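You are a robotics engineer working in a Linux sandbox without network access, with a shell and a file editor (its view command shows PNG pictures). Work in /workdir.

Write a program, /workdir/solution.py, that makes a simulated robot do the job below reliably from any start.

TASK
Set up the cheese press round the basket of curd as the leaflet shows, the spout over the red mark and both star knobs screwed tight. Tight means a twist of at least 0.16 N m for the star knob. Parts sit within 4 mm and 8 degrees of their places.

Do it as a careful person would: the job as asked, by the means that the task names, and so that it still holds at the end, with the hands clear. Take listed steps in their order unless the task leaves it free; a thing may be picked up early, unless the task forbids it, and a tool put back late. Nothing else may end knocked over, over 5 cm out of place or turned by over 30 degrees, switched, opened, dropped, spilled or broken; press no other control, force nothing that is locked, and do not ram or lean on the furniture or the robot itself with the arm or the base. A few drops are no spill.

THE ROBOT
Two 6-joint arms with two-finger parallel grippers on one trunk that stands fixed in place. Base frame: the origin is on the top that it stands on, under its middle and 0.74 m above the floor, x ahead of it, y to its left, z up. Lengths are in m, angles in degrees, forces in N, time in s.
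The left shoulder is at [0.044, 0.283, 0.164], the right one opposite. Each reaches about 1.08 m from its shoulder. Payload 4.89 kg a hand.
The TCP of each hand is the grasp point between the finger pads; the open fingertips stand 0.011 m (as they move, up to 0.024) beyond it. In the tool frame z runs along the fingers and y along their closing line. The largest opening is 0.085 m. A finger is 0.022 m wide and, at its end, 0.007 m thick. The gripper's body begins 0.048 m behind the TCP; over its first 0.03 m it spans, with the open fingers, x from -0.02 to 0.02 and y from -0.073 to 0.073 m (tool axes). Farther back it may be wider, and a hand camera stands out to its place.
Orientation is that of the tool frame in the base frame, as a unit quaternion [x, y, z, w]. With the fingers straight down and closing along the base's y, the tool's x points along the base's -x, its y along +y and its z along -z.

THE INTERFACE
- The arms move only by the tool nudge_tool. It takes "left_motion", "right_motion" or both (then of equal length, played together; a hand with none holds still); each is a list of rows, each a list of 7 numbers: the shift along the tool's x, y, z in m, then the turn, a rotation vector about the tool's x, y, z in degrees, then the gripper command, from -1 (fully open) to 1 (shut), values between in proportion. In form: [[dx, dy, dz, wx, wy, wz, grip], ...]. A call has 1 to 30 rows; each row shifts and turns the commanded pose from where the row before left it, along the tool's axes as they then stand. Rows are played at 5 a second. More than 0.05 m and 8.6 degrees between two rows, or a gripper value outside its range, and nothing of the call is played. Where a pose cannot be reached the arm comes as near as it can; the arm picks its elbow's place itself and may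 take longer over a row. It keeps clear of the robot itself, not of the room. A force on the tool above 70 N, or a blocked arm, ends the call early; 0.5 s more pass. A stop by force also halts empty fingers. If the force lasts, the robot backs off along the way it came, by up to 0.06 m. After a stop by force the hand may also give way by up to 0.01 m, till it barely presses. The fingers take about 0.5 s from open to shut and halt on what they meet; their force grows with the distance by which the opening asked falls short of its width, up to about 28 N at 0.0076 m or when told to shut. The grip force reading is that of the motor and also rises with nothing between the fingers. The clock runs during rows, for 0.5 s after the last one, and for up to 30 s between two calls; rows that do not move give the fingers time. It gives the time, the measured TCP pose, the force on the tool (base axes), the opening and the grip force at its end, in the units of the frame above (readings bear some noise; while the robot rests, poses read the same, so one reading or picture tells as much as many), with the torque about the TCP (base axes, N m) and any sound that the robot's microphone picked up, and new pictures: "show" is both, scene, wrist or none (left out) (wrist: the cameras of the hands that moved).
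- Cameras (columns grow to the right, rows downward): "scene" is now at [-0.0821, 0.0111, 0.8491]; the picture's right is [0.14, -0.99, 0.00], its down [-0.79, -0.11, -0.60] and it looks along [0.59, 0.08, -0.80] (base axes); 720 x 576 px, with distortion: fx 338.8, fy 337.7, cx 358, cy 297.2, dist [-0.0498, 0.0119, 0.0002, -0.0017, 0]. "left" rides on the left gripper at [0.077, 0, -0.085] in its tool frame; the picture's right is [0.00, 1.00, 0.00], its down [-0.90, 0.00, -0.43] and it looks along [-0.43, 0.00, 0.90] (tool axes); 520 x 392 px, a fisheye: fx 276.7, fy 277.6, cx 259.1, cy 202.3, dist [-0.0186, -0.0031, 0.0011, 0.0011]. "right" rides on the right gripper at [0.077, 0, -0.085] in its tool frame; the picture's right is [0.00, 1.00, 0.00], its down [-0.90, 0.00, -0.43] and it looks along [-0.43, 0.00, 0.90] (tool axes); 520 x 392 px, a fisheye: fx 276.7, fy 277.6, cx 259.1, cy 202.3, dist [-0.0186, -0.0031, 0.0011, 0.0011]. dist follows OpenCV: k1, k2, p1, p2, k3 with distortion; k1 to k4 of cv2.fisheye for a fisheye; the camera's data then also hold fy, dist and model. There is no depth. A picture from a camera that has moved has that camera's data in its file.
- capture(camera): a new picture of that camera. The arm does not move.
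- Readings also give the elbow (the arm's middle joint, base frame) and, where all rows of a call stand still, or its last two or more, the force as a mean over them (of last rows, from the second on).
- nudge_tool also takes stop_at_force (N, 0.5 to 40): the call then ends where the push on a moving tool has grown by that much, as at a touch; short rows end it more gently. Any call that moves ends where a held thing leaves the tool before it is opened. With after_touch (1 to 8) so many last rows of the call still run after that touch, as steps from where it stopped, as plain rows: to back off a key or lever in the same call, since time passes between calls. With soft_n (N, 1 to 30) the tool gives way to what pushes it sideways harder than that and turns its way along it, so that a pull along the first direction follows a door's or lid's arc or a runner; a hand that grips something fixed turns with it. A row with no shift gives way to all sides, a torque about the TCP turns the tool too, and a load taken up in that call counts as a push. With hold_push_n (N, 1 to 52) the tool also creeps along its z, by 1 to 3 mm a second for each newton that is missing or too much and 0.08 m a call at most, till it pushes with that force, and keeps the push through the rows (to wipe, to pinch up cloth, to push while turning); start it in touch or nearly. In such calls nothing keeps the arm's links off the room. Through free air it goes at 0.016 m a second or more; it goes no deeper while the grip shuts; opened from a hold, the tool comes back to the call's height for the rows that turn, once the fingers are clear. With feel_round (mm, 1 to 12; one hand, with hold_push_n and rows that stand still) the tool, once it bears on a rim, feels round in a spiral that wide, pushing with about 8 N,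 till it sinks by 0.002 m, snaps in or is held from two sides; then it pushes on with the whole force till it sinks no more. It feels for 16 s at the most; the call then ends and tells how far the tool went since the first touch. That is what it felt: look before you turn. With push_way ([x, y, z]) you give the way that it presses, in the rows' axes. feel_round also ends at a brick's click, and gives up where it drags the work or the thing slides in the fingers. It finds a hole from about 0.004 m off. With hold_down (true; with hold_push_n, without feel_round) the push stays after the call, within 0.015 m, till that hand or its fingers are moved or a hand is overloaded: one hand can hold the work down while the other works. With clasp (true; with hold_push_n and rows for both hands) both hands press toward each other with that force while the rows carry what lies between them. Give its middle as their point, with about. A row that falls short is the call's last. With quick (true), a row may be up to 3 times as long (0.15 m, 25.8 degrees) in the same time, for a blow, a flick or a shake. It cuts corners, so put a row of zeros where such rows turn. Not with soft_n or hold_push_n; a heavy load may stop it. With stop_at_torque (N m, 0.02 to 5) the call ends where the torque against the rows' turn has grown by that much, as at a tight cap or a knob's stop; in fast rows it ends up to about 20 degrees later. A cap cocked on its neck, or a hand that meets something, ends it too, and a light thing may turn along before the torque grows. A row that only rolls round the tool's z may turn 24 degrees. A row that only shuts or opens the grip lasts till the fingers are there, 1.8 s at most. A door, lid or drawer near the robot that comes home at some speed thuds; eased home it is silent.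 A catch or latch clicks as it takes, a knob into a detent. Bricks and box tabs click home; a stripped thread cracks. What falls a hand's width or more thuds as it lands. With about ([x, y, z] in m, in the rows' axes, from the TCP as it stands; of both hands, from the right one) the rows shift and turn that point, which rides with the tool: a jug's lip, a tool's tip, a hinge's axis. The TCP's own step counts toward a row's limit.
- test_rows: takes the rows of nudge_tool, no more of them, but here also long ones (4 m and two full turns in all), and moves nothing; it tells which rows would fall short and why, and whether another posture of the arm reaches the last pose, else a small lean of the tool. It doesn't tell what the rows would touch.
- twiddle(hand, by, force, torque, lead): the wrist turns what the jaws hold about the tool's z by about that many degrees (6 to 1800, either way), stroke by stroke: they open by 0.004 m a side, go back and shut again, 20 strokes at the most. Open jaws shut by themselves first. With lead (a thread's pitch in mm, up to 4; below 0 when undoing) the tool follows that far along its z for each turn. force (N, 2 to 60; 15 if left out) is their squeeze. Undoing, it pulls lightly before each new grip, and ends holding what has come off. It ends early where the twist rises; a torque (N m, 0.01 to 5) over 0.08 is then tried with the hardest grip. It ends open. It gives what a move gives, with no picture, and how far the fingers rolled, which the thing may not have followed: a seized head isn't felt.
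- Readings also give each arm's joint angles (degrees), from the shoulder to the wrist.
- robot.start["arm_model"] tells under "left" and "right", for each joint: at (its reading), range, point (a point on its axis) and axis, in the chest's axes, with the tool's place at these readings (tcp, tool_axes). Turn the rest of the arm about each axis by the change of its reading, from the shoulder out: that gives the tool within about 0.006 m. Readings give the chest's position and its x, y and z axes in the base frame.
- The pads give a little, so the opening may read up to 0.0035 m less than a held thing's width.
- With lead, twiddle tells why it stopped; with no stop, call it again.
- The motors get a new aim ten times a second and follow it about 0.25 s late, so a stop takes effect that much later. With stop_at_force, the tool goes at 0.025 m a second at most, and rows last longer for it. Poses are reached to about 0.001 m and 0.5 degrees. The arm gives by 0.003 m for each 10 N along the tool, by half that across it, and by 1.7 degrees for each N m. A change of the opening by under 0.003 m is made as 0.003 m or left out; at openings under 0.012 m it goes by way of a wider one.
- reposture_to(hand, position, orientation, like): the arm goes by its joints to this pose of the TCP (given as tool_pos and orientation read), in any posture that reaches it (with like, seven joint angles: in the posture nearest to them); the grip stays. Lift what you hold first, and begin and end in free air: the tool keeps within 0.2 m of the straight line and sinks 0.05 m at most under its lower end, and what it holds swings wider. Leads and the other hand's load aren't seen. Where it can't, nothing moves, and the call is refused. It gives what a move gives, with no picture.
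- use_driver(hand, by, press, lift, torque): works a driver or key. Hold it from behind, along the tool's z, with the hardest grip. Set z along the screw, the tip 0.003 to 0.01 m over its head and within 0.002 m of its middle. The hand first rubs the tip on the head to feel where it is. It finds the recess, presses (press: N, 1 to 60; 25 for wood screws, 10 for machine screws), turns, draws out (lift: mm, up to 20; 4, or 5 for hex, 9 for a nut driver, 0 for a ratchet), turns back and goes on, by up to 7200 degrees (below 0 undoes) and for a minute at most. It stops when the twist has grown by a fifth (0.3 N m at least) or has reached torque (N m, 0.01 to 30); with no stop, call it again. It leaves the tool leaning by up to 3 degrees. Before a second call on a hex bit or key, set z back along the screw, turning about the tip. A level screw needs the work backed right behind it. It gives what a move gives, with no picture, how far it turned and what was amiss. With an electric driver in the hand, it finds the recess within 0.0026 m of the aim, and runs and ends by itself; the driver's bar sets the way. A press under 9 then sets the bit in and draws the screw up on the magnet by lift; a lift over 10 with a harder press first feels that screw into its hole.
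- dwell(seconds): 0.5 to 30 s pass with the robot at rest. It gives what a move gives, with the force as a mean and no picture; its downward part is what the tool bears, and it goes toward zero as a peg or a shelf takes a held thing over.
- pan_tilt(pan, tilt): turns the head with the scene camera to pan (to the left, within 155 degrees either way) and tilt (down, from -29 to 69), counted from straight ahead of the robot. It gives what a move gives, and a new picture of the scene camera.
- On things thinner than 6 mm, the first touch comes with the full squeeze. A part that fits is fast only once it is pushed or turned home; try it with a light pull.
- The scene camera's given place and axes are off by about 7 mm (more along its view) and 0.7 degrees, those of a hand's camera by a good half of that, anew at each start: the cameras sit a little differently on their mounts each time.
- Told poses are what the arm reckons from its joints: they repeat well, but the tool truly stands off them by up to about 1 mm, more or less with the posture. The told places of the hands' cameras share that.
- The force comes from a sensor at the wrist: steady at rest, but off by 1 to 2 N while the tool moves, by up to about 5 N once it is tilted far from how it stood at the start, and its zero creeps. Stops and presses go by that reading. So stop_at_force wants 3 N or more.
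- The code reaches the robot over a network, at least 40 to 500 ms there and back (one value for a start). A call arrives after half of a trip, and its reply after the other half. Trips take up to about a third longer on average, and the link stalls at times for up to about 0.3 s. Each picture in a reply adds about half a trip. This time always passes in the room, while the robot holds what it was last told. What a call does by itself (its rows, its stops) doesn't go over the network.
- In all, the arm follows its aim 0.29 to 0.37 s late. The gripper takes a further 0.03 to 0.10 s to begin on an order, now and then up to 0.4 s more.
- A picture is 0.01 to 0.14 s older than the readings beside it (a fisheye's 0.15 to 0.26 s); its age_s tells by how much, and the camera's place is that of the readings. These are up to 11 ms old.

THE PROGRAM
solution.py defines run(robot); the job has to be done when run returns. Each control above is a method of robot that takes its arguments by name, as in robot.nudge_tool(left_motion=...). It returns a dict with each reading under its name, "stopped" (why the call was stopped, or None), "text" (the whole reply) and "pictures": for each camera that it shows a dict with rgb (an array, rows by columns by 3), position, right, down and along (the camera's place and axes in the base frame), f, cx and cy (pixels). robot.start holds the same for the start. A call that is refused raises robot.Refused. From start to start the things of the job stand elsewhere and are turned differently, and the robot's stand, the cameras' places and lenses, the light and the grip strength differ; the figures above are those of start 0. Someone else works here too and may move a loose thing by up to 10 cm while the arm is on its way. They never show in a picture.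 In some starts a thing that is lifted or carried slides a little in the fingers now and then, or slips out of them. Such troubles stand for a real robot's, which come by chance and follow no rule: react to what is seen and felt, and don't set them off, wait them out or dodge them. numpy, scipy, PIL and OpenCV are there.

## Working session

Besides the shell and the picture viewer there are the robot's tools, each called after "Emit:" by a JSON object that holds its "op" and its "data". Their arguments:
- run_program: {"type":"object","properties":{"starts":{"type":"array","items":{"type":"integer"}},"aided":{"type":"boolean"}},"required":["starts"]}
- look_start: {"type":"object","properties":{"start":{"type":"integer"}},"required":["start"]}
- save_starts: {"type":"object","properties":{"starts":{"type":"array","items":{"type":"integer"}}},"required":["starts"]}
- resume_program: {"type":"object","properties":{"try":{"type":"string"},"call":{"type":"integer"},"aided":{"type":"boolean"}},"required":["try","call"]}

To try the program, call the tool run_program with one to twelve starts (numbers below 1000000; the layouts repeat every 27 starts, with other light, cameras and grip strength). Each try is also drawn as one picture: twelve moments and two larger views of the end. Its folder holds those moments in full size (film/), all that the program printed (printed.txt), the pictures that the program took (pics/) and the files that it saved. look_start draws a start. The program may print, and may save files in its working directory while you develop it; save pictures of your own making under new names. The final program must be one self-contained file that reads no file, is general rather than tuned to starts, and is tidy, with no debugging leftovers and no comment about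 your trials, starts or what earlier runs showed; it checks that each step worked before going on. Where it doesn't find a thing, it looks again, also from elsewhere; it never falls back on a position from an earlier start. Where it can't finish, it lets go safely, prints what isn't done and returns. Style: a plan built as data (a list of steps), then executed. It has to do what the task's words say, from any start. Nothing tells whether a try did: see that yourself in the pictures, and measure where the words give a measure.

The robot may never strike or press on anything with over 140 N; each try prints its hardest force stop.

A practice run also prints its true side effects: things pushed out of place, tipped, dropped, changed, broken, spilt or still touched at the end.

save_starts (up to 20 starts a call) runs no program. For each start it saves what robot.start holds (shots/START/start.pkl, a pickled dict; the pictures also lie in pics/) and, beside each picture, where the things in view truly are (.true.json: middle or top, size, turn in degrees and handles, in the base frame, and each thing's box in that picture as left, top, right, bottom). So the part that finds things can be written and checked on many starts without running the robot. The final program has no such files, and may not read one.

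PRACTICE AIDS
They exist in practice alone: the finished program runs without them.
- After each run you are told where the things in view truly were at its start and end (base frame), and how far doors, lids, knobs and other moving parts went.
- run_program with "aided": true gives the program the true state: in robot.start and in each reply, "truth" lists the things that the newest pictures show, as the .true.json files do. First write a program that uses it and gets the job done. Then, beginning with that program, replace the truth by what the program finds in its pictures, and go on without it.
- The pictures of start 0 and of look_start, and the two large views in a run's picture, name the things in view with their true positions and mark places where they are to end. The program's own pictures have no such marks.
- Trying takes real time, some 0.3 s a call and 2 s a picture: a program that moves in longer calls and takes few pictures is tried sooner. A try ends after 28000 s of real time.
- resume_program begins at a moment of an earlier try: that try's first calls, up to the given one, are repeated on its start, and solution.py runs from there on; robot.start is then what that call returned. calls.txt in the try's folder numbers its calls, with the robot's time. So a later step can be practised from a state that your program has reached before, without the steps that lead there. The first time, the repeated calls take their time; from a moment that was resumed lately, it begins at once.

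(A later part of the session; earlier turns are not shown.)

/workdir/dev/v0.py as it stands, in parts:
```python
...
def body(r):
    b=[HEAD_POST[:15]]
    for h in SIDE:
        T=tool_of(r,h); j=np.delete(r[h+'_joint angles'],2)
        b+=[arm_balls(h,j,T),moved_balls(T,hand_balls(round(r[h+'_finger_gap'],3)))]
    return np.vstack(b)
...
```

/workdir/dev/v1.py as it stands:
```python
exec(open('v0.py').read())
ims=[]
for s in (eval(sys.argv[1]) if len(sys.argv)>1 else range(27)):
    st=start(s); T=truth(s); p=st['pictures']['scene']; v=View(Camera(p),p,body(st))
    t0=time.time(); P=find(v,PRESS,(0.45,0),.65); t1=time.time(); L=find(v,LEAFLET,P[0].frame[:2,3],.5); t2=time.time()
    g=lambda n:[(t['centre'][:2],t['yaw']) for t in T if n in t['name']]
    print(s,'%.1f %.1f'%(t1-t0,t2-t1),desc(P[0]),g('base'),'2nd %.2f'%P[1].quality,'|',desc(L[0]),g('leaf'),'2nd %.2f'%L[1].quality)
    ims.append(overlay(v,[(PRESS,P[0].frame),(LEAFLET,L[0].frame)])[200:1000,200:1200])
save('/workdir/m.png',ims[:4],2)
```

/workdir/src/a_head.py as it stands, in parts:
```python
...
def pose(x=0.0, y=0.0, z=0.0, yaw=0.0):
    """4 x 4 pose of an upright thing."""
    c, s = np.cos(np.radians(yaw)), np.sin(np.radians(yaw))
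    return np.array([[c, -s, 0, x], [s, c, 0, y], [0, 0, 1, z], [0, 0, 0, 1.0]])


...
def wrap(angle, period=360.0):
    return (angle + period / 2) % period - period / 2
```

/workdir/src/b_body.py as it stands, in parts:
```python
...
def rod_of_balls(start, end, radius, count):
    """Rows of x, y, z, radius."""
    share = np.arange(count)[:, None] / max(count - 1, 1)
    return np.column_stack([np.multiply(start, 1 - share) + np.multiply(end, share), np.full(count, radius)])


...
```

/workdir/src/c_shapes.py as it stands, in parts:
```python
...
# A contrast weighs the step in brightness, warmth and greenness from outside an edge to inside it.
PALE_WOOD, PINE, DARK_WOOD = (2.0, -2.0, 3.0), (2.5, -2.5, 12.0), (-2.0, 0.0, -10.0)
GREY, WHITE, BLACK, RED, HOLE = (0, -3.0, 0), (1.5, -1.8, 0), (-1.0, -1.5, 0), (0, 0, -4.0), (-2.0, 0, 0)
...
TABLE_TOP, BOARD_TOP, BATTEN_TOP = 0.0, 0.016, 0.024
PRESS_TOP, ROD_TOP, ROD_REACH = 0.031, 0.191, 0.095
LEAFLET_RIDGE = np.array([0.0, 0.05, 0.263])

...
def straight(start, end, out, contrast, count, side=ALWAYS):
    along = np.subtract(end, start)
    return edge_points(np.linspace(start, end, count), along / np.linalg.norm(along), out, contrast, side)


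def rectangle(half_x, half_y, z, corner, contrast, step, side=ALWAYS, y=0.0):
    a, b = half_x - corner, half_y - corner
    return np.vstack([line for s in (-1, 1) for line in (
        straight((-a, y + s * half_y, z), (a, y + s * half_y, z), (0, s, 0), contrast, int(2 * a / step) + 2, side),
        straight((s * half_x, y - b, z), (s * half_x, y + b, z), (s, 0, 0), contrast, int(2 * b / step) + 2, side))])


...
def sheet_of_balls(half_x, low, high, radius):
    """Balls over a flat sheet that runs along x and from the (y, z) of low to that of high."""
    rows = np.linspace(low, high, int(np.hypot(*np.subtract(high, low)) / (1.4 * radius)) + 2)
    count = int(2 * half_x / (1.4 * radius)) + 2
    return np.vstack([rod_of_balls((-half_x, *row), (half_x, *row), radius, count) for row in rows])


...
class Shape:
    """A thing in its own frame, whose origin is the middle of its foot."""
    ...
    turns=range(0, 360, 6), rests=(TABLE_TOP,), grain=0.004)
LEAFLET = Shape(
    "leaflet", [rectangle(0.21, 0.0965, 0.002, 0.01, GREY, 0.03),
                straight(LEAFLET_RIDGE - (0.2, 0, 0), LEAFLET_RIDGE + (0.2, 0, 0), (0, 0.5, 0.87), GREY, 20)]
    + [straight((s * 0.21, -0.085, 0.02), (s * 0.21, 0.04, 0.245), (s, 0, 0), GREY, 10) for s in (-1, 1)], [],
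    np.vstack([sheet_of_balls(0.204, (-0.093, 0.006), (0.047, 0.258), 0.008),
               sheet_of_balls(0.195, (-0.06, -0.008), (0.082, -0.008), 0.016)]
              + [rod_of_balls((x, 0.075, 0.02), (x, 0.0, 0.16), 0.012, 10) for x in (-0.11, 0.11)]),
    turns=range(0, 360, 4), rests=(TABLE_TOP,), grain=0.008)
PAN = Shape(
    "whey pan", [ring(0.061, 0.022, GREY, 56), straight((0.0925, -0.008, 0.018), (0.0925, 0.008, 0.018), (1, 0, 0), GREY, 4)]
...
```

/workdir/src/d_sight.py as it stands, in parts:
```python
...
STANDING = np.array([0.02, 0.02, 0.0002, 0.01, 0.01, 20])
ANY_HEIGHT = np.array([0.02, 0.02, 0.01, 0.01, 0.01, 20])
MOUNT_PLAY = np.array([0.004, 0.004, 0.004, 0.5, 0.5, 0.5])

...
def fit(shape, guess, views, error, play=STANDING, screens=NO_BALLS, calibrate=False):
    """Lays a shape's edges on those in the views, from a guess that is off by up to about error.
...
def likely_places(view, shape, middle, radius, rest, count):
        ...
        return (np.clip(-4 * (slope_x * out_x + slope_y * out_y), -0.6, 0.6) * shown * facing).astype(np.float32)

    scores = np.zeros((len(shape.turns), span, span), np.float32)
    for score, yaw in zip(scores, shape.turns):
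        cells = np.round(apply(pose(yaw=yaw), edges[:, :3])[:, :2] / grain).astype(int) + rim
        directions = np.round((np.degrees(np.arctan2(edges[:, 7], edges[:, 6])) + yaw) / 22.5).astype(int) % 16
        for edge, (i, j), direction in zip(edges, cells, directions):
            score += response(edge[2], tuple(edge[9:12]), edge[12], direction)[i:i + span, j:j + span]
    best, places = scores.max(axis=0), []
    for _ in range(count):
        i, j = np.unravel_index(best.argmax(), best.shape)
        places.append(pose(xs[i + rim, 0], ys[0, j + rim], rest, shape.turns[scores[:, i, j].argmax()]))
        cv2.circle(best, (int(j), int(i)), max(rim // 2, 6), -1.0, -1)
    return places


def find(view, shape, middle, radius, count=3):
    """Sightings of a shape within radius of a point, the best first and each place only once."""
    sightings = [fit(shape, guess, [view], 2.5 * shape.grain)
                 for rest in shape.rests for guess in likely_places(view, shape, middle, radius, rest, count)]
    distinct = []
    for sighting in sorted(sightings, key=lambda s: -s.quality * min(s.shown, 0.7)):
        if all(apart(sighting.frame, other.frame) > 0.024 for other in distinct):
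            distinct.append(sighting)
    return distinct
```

View /workdir/m.png

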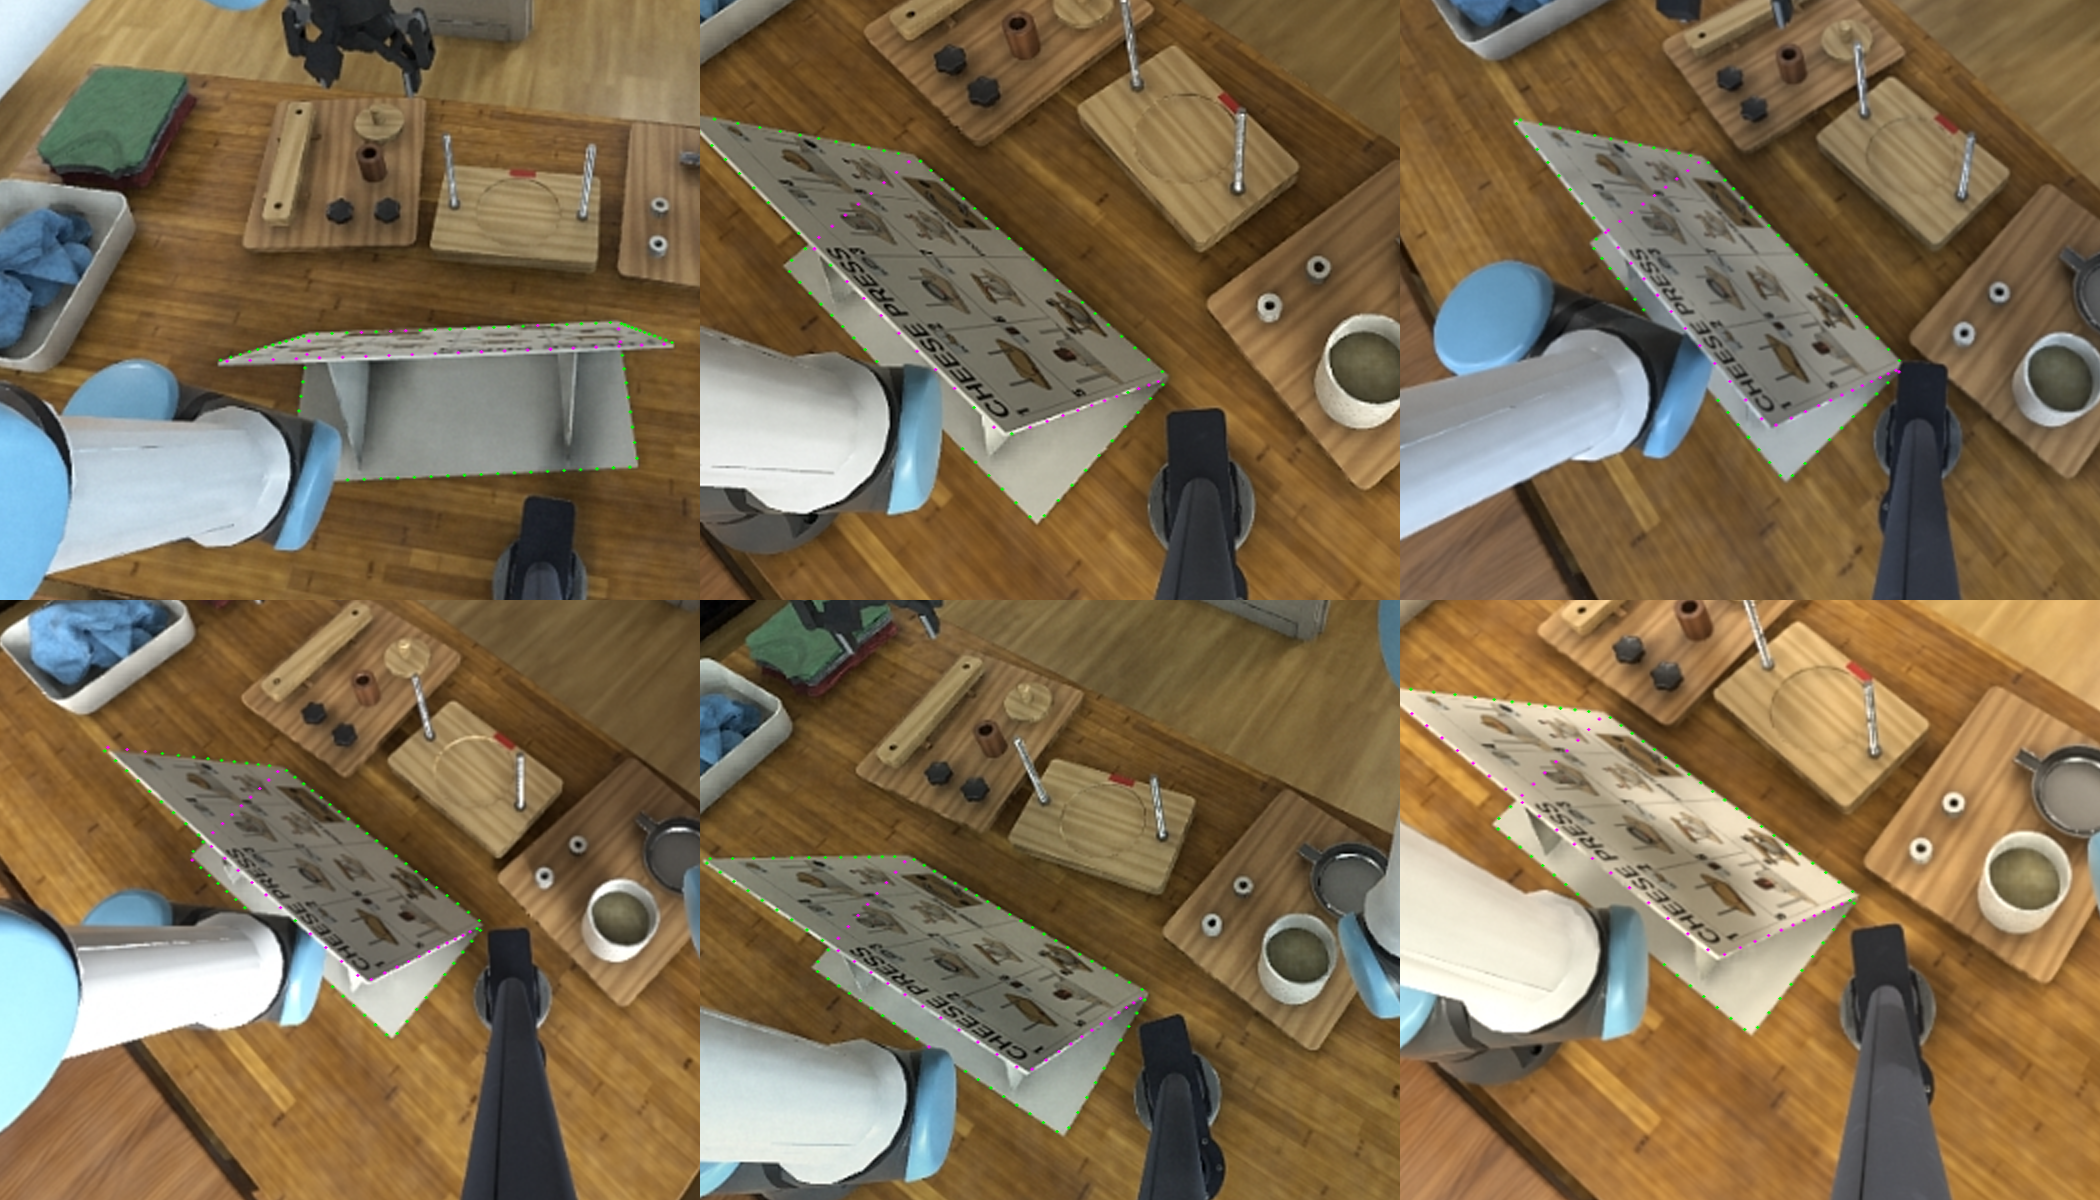

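```bash
cd /workdir; python - <<'E'
import re
p='src/c_shapes.py'; s=open(p).read()
s=s.replace("PALE_WOOD, PINE, DARK_WOOD = (2.0, -2.0, 3.0), (2.5, -2.5, 12.0), (-2.0, 0.0, -10.0)","PALE_WOOD, PINE, DARK_WOOD, CARD = (2.0, -2.0, 3.0), (2.5, -2.5, 12.0), (-2.0, 0, -10.0), (0.3, -1.0, 0)")
s=s.replace("LEAFLET_RIDGE = np.array([0.0, 0.05, 0.263])","LEAFLET_RIDGE = np.array([0.0, 0.0565, 0.266])")
a=s.index('LEAFLET = Shape('); b=s.index('PAN = Shape(')
s=s[:a]+'''LEAFLET = Shape(
    "leaflet", [rectangle(0.21, 0.0965, 0.002, 0.01, CARD, 0.02),
                straight(LEAFLET_RIDGE - (0.2, 0, 0), LEAFLET_RIDGE + (0.2, 0, 0), (0, 0.5, 0.87), CARD, 20)]
    + [straight((s * 0.21, -0.082, 0.027), (s * 0.21, 0.051, 0.257), (s, 0, 0), CARD, 12) for s in (-1, 1)], [],
    np.vstack([sheet_of_balls(0.204, (-0.093, 0.006), (0.053, 0.26), 0.008),
               sheet_of_balls(0.198, (-0.06, -0.008), (0.084, -0.008), 0.016)]
              + [rod_of_balls((x, 0.06, 0.01), (x, 0.025, 0.2), 0.012, 12) for x in (-0.13, 0.13)]),
    turns=range(0, 360, 3), rests=(TABLE_TOP,), grain=0.006)
'''+s[b:]
open(p,'w').write(s)
E
cd dev; sed -i 's/b=\[HEAD_POST\[:15\]\]/b=[]/' v0.py; python v1.py | cut -d'|' -f2
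cat > v3.py <<'E'
exec(open('v0.py').read())
o=pickle.load(open('/workdir/runs/006_start19/out.pkl','rb'))
print(o[0].keys())
P=pickle.load(open('P19.pkl','rb'))
for i,(r,p) in enumerate(zip(o,P)): print(i,r['hand'],p['position'],p['along'])
E
python v3.py
```

```text
 (0.2134,0.1210,0.0001,100.6) q0.72 s0.93 [([0.202, 0.122], 101.0)] 2nd 0.31
 (0.2227,0.2488,0.0001,45.8) q0.58 s0.94 [([0.213, 0.244], 46.0)] 2nd 0.35
 (0.1364,0.2550,0.0000,49.0) q0.40 s0.90 [([0.155, 0.244], 49.0)] 2nd 0.22
 (0.1870,0.2517,-0.0000,49.5) q0.59 s0.93 [([0.172, 0.257], 48.0)] 2nd 0.37
 (0.1889,0.2091,0.0000,-133.1) q0.43 s0.86 [] 2nd 0.26
 (0.1965,0.2392,0.0001,46.8) q0.57 s0.95 [([0.205, 0.231], 47.0)] 2nd 0.39
 (0.2078,0.2463,0.0001,46.0) q0.64 s0.92 [([0.214, 0.234], 46.0)] 2nd 0.36
 (0.1680,0.2177,0.0000,-134.7) q0.45 s0.93 [([0.165, 0.223], 45.0)] 2nd 0.37
 (0.2255,0.1282,0.0001,97.9) q0.79 s0.92 [([0.229, 0.125], 99.0)] 2nd 0.38
 (0.1811,0.2320,0.0001,43.1) q0.65 s0.94 [([0.171, 0.223], 43.0)] 2nd 0.28
 (0.2097,0.1210,0.0001,86.6) q0.76 s0.90 [] 2nd 0.31
 (0.1691,0.2485,0.0001,42.2) q0.57 s0.94 [([0.168, 0.247], 42.0)] 2nd 0.42
 (0.1664,0.2241,0.0001,42.3) q0.56 s0.94 [([0.163, 0.229], 43.0)] 2nd 0.17
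 (0.2290,0.0857,0.0001,97.4) q0.43 s0.94 [([0.216, 0.078], 97.0)] 2nd 0.27
 (0.5159,0.1928,-0.0000,-135.0) q0.34 s0.95 [([0.173, 0.224], 44.0)] 2nd 0.30
 (0.1927,0.2542,0.0001,43.3) q0.39 s0.94 [([0.177, 0.257], 43.0)] 2nd 0.17
 (0.2106,0.0523,-0.0001,97.1) q0.79 s0.99 [([0.214, 0.051], 97.0)] 2nd 0.33
 (0.1814,0.2321,0.0000,-132.4) q0.47 s0.93 [([0.191, 0.226], 47.0)] 2nd 0.38
 (0.2067,0.2301,-0.0002,42.3) q0.67 s1.00 [([0.199, 0.229], 42.0)] 2nd 0.38
 (0.2253,0.0638,-0.0000,92.3) q0.75 s0.97 [([0.227, 0.067], 91.0)] 2nd 0.54
 (0.1728,0.2623,0.0001,54.5) q0.71 s0.92 [([0.165, 0.257], 55.0)] 2nd 0.29
 (0.1769,0.2641,0.0001,48.0) q0.71 s0.93 [([0.166, 0.257], 49.0)] 2nd 0.37
 (0.1447,0.2465,0.0001,52.4) q0.63 s0.90 [([0.151, 0.241], 53.0)] 2nd 0.32
 (0.1908,0.2214,-0.0000,-134.7) q0.46 s0.94 [([0.185, 0.226], 45.0)] 2nd 0.31
 (0.1831,0.2594,0.0000,-128.8) q0.31 s0.92 [([0.172, 0.261], 52.0)] 2nd 0.17
 (0.2316,-0.3277,0.0000,90.4) q0.58 s0.93 [] 2nd 0.44
 (0.2006,0.0547,0.0001,99.7) q0.76 s1.00 [([0.197, 0.064], 100.0)] 2nd 0.43
dict_keys(['stopped', 'text', 'taken', 'truth', 'pictures', 'read', 'tag', 'hand'])
0 left [0.4049 0.0916 0.3527] [ 0.4344  0.0057 -0.9007]
1 left [0.4694 0.0155 0.3534] [ 0.0694  0.4289 -0.9007]
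2 left [0.5498 0.0533 0.3531] [-0.3796  0.2123 -0.9005]
3 left [0.4052 0.0918 0.3531] [ 0.4352  0.0042 -0.9003]
4 left [0.4692 0.1684 0.3528] [ 0.0802 -0.4275 -0.9004]
5 left [0.5501 0.1308 0.3528] [-0.3758 -0.2207 -0.9   ]
6 left [0.4439 0.1595 0.3533] [ 0.2206 -0.3759 -0.9   ]
7 left [0.4473 0.1924 0.3585] [ 0.0112  0.0002 -0.9999]
8 left [0.4473 0.0111 0.3584] [ 0.0122  0.0057 -0.9999]
9 left [0.4676 0.0921 0.3282] [ 0.0124  0.0046 -0.9999]
10 left [0.4516 0.3448 0.2043] [ 0.4349  0.0101 -0.9004]
11 left [0.5018 0.4182 0.2044] [ 0.1559 -0.4069 -0.9001]
12 left [0.4695 0.3447 0.2192] [ 0.2347  0.0054 -0.972 ]
13 left [0.55   0.3527 0.2023] [ 0.4376  0.0068 -0.8991]
14 left [0.6007 0.4258 0.2028] [ 0.1527 -0.4052 -0.9014]
15 left [0.5688 0.3533 0.2171] [ 0.2358  0.0023 -0.9718]
16 left [0.3633 0.3762 0.1719] [ 0.4299  0.0134 -0.9028]
17 left [0.4137 0.4499 0.1716] [ 0.1547 -0.4055 -0.9009]
18 left [0.3819 0.3769 0.1855] [ 0.2351  0.0046 -0.972 ]
19 left [0.4557 0.4743 0.2172] [ 0.4373  0.0063 -0.8993]
20 left [0.5058 0.5477 0.2178] [ 0.1524 -0.4062 -0.901 ]
21 left [0.4735 0.4739 0.232 ] [ 0.2356  0.0091 -0.9718]
22 right [ 0.544  -0.2418  0.2797] [ 0.4378  0.0017 -0.8991]
23 right [ 0.6072 -0.3163  0.2794] [ 0.0738  0.4322 -0.8988]
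24 right [ 0.6866 -0.279   0.2795] [-0.3814  0.218  -0.8983]
25 right [ 0.5444 -0.2412  0.2797] [ 0.4395 -0.0057 -0.8982]
26 right [ 0.6068 -0.1667  0.2796] [ 0.0802 -0.4318 -0.8984]
27 right [ 0.686  -0.2029  0.2789] [-0.3768 -0.2257 -0.8983]
28 right [ 0.5448 -0.2412  0.2795] [ 0.4352  0.0022 -0.9004]
29 right [ 0.6061 -0.2423  0.2037] [ 0.0172  0.0016 -0.9999]
30 right [ 0.6197 -0.1468  0.1802] [ 0.0078 -0.4377 -0.8991]
31 right [ 0.6202 -0.0766  0.1289] [-0.0004 -0.7788 -0.6273]
32 right [ 0.3961 -0.268   0.2648] [ 0.4346  0.0043 -0.9006]
33 right [ 0.5436 -0.2934  0.2639] [-0.4137  0.148  -0.8983]
34 right [ 0.6139 -0.2933  0.2636] [-0.415   0.1479 -0.8977]
35 right [ 0.4392 -0.268   0.2886] [ 0.0146 -0.0063 -0.9999]
36 right [ 0.3682 -0.149   0.1672] [ 0.4391  0.0008 -0.8984]
37 right [ 0.3669 -0.1492  0.1377] [ 0.4397  0.0005 -0.8982]
38 right [ 0.4722 -0.1333  0.3139] [-0.0055  0.9723 -0.2337]
39 right [ 0.472  -0.1333  0.3139] [-0.0047  0.9723 -0.2338]
40 right [ 0.5006 -0.2306  0.2241] [-0.0073  0.8724 -0.4888]
```

```bash
cd /workdir; python - <<'E'
p='src/d_sight.py'; s=open(p).read()
s=s.replace('''    best, places = scores.max(axis=0), []
    for _ in range(count):
        i, j = np.unravel_index(best.argmax(), best.shape)
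        places.append(pose(xs[i + rim, 0], ys[0, j + rim], rest, shape.turns[scores[:, i, j].argmax()]))
        cv2.circle(best, (int(j), int(i)), max(rim // 2, 6), -1.0, -1)
    return places
''','''    places, near = [], max(rim // 2, 6)
    for _ in range(count):
        k, i, j = np.unravel_index(scores.argmax(), scores.shape)
        places.append(pose(xs[i + rim, 0], ys[0, j + rim], rest, shape.turns[k]))
        alike = np.abs(wrap(np.array(shape.turns) - shape.turns[k])) < 90
        scores[alike, max(i - near, 0):i + near, max(j - near, 0):j + near] = -1
    return places
''')
s=s.replace('''def find(view, shape, middle, radius, count=3):''','''def find(view, shape, middle, radius, play=STANDING, count=4):''')
s=s.replace("fit(shape, guess, [view], 2.5 * shape.grain)","fit(shape, guess, [view], 2.5 * shape.grain, play)")
s=s.replace("MOUNT_PLAY = ","UNCALIBRATED = np.array([0.02, 0.02, 0.008, 0.7, 0.7, 20])\nMOUNT_PLAY = ")
open(p,'w').write(s)
E
cd dev; sed -i 's/(0.45,0),.65)/(0.45,0),.65,UNCALIBRATED)/; s/P\[0\].frame\[:2,3\],.5)/P[0].frame[:2,3],.5,UNCALIBRATED,8)/' v1.py; python v1.py
```

```text
0 0.8 0.5 (0.4915,0.0909,-0.0007,92.6) q0.97 s1.00 [([0.482, 0.093], 92.0)] 2nd 0.34 | (0.2102,0.1212,0.0076,100.8) q0.82 s0.93 [([0.202, 0.122], 101.0)] 2nd 0.43
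1 0.8 0.5 (0.4268,-0.0000,0.0041,36.5) q0.94 s1.00 [([0.415, -0.006], 36.0)] 2nd 0.37 | (0.2211,0.2474,0.0095,45.8) q0.70 s0.95 [([0.213, 0.244], 46.0)] 2nd 0.38
2 0.8 0.5 (0.3584,0.0485,0.0107,50.5) q0.97 s1.00 [([0.379, 0.037], 50.0)] 2nd 0.33 | (0.1330,0.2541,0.0191,49.0) q0.65 s0.90 [([0.155, 0.244], 49.0)] 2nd 0.33
3 0.7 0.5 (0.3566,0.0371,-0.0022,45.9) q0.91 s1.00 [([0.342, 0.04], 45.0)] 2nd 0.35 | (0.1898,0.2522,-0.0086,48.9) q0.69 s0.93 [([0.172, 0.257], 48.0)] 2nd 0.37
4 0.6 0.5 (0.4184,-0.0109,0.0036,46.7) q0.94 s1.00 [([0.423, -0.005], 47.0)] 2nd 0.32 | (0.1868,0.2088,0.0100,47.1) q0.63 s0.81 [] 2nd 0.34
5 0.8 0.5 (0.3821,0.0338,0.0017,57.3) q0.93 s1.00 [([0.392, 0.026], 57.0)] 2nd 0.50 | (0.1942,0.2382,0.0086,47.1) q0.69 s0.95 [([0.205, 0.231], 47.0)] 2nd 0.41
6 0.7 0.5 (0.3739,0.0511,-0.0007,40.3) q0.95 s1.00 [([0.379, 0.035], 40.0)] 2nd 0.42 | (0.2052,0.2458,0.0075,46.5) q0.73 s0.91 [([0.214, 0.234], 46.0)] 2nd 0.35
7 0.7 0.5 (0.3317,0.0070,0.0096,26.6) q0.93 s1.00 [([0.333, 0.012], 27.0)] 2nd 0.31 | (0.1653,0.2177,0.0105,44.8) q0.65 s0.93 [([0.165, 0.223], 45.0)] 2nd 0.36
8 0.7 0.5 (0.5442,0.1107,-0.0006,102.1) q0.94 s1.00 [([0.549, 0.11], 102.0)] 2nd 0.38 | (0.2223,0.1286,0.0091,98.2) q0.88 s0.92 [([0.229, 0.125], 99.0)] 2nd 0.43
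9 0.7 0.5 (0.3526,0.0014,0.0007,47.4) q0.97 s1.00 [([0.343, -0.009], 47.0)] 2nd 0.32 | (0.1806,0.2315,0.0034,43.1) q0.65 s0.94 [([0.171, 0.223], 43.0)] 2nd 0.45
10 0.8 0.5 (0.5004,0.0951,-0.0016,94.2) q0.97 s1.00 [([0.505, 0.087], 94.0)] 2nd 0.29 | (0.2069,0.1220,0.0072,87.1) q0.82 s0.89 [] 2nd 0.49
11 0.8 0.5 (0.3844,0.0517,0.0040,39.3) q0.97 s1.00 [([0.386, 0.051], 40.0)] 2nd 0.36 | (0.1683,0.2476,0.0061,42.2) q0.69 s0.93 [([0.168, 0.247], 42.0)] 2nd 0.32
12 0.7 0.5 (0.3759,0.0325,0.0036,47.4) q0.97 s1.00 [([0.374, 0.039], 48.0)] 2nd 0.37 | (0.1654,0.2233,0.0057,42.4) q0.66 s0.94 [([0.163, 0.229], 43.0)] 2nd 0.32
13 0.7 0.5 (0.5277,0.0935,0.0153,85.1) q0.96 s1.00 [([0.518, 0.084], 85.0)] 2nd 0.37 | (0.2250,0.0878,0.0150,97.7) q0.88 s0.94 [([0.216, 0.078], 97.0)] 2nd 0.49
14 0.7 0.5 (0.3625,0.0336,0.0089,46.5) q0.94 s1.00 [([0.363, 0.032], 47.0)] 2nd 0.31 | (0.1719,0.2246,0.0128,44.2) q0.68 s0.92 [([0.173, 0.224], 44.0)] 2nd 0.34
15 0.7 0.5 (0.3586,0.0657,0.0124,43.6) q0.97 s1.00 [([0.346, 0.067], 44.0)] 2nd 0.42 | (0.1897,0.2534,0.0128,43.4) q0.67 s0.94 [([0.177, 0.257], 43.0)] 2nd 0.33
16 0.7 0.5 (0.4960,0.0908,-0.0124,92.3) q0.97 s1.00 [([0.496, 0.09], 92.0)] 2nd 0.36 | (0.2132,0.0514,-0.0058,96.9) q0.84 s1.00 [([0.214, 0.051], 97.0)] 2nd 0.50
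17 0.7 0.5 (0.3721,0.0215,-0.0032,51.2) q0.97 s1.00 [([0.379, 0.013], 50.0)] 2nd 0.33 | (0.1812,0.2318,0.0023,47.6) q0.69 s0.93 [([0.191, 0.226], 47.0)] 2nd 0.37
18 0.7 0.5 (0.4084,-0.0110,-0.0097,44.9) q0.97 s1.00 [([0.399, -0.014], 45.0)] 2nd 0.39 | (0.2079,0.2313,-0.0056,42.3) q0.69 s1.00 [([0.199, 0.229], 42.0)] 2nd 0.38
19 0.7 0.5 (0.4814,0.0909,-0.0064,104.6) q0.97 s1.00 [([0.482, 0.092], 103.0)] 2nd 0.37 | (0.2259,0.0634,-0.0007,92.2) q0.88 s0.97 [([0.227, 0.067], 91.0)] 2nd 0.55
20 0.7 0.5 (0.3623,0.0313,-0.0007,32.0) q0.97 s1.00 [([0.355, 0.025], 32.0)] 2nd 0.32 | (0.1715,0.2617,0.0047,54.6) q0.71 s0.92 [([0.165, 0.257], 55.0)] 2nd 0.36
21 0.7 0.5 (0.3606,0.0499,-0.0007,46.8) q0.97 s1.00 [([0.353, 0.045], 48.0)] 2nd 0.42 | (0.1762,0.2635,0.0044,48.0) q0.72 s0.93 [([0.166, 0.257], 49.0)] 2nd 0.37
22 0.8 0.5 (0.3106,0.0651,0.0023,30.2) q0.97 s1.00 [([0.321, 0.06], 31.0)] 2nd 0.43 | (0.1423,0.2456,0.0089,52.8) q0.71 s0.90 [([0.151, 0.241], 53.0)] 2nd 0.40
23 0.7 0.5 (0.4302,-0.0067,-0.0023,47.2) q0.97 s1.00 [([0.424, -0.002], 47.0)] 2nd 0.45 | (0.1912,0.2215,-0.0006,45.3) q0.66 s0.94 [([0.185, 0.226], 45.0)] 2nd 0.37
24 0.7 0.5 (0.3751,0.0462,0.0165,36.6) q0.98 s1.00 [([0.366, 0.048], 36.0)] 2nd 0.30 | (0.1798,0.2578,0.0179,51.9) q0.69 s0.92 [([0.172, 0.261], 52.0)] 2nd 0.38
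25 0.7 0.5 (0.5284,-0.3245,0.0077,79.7) q0.95 s1.00 [([0.533, -0.333], 79.0)] 2nd 0.33 | (0.2299,-0.3264,0.0088,90.4) q0.79 s0.93 [] 2nd 0.49
26 0.7 0.5 (0.5165,0.0827,-0.0042,96.9) q0.97 s1.00 [([0.514, 0.093], 97.0)] 2nd 0.43 | (0.1976,0.0558,0.0074,99.6) q0.84 s1.00 [([0.197, 0.064], 100.0)] 2nd 0.47
```

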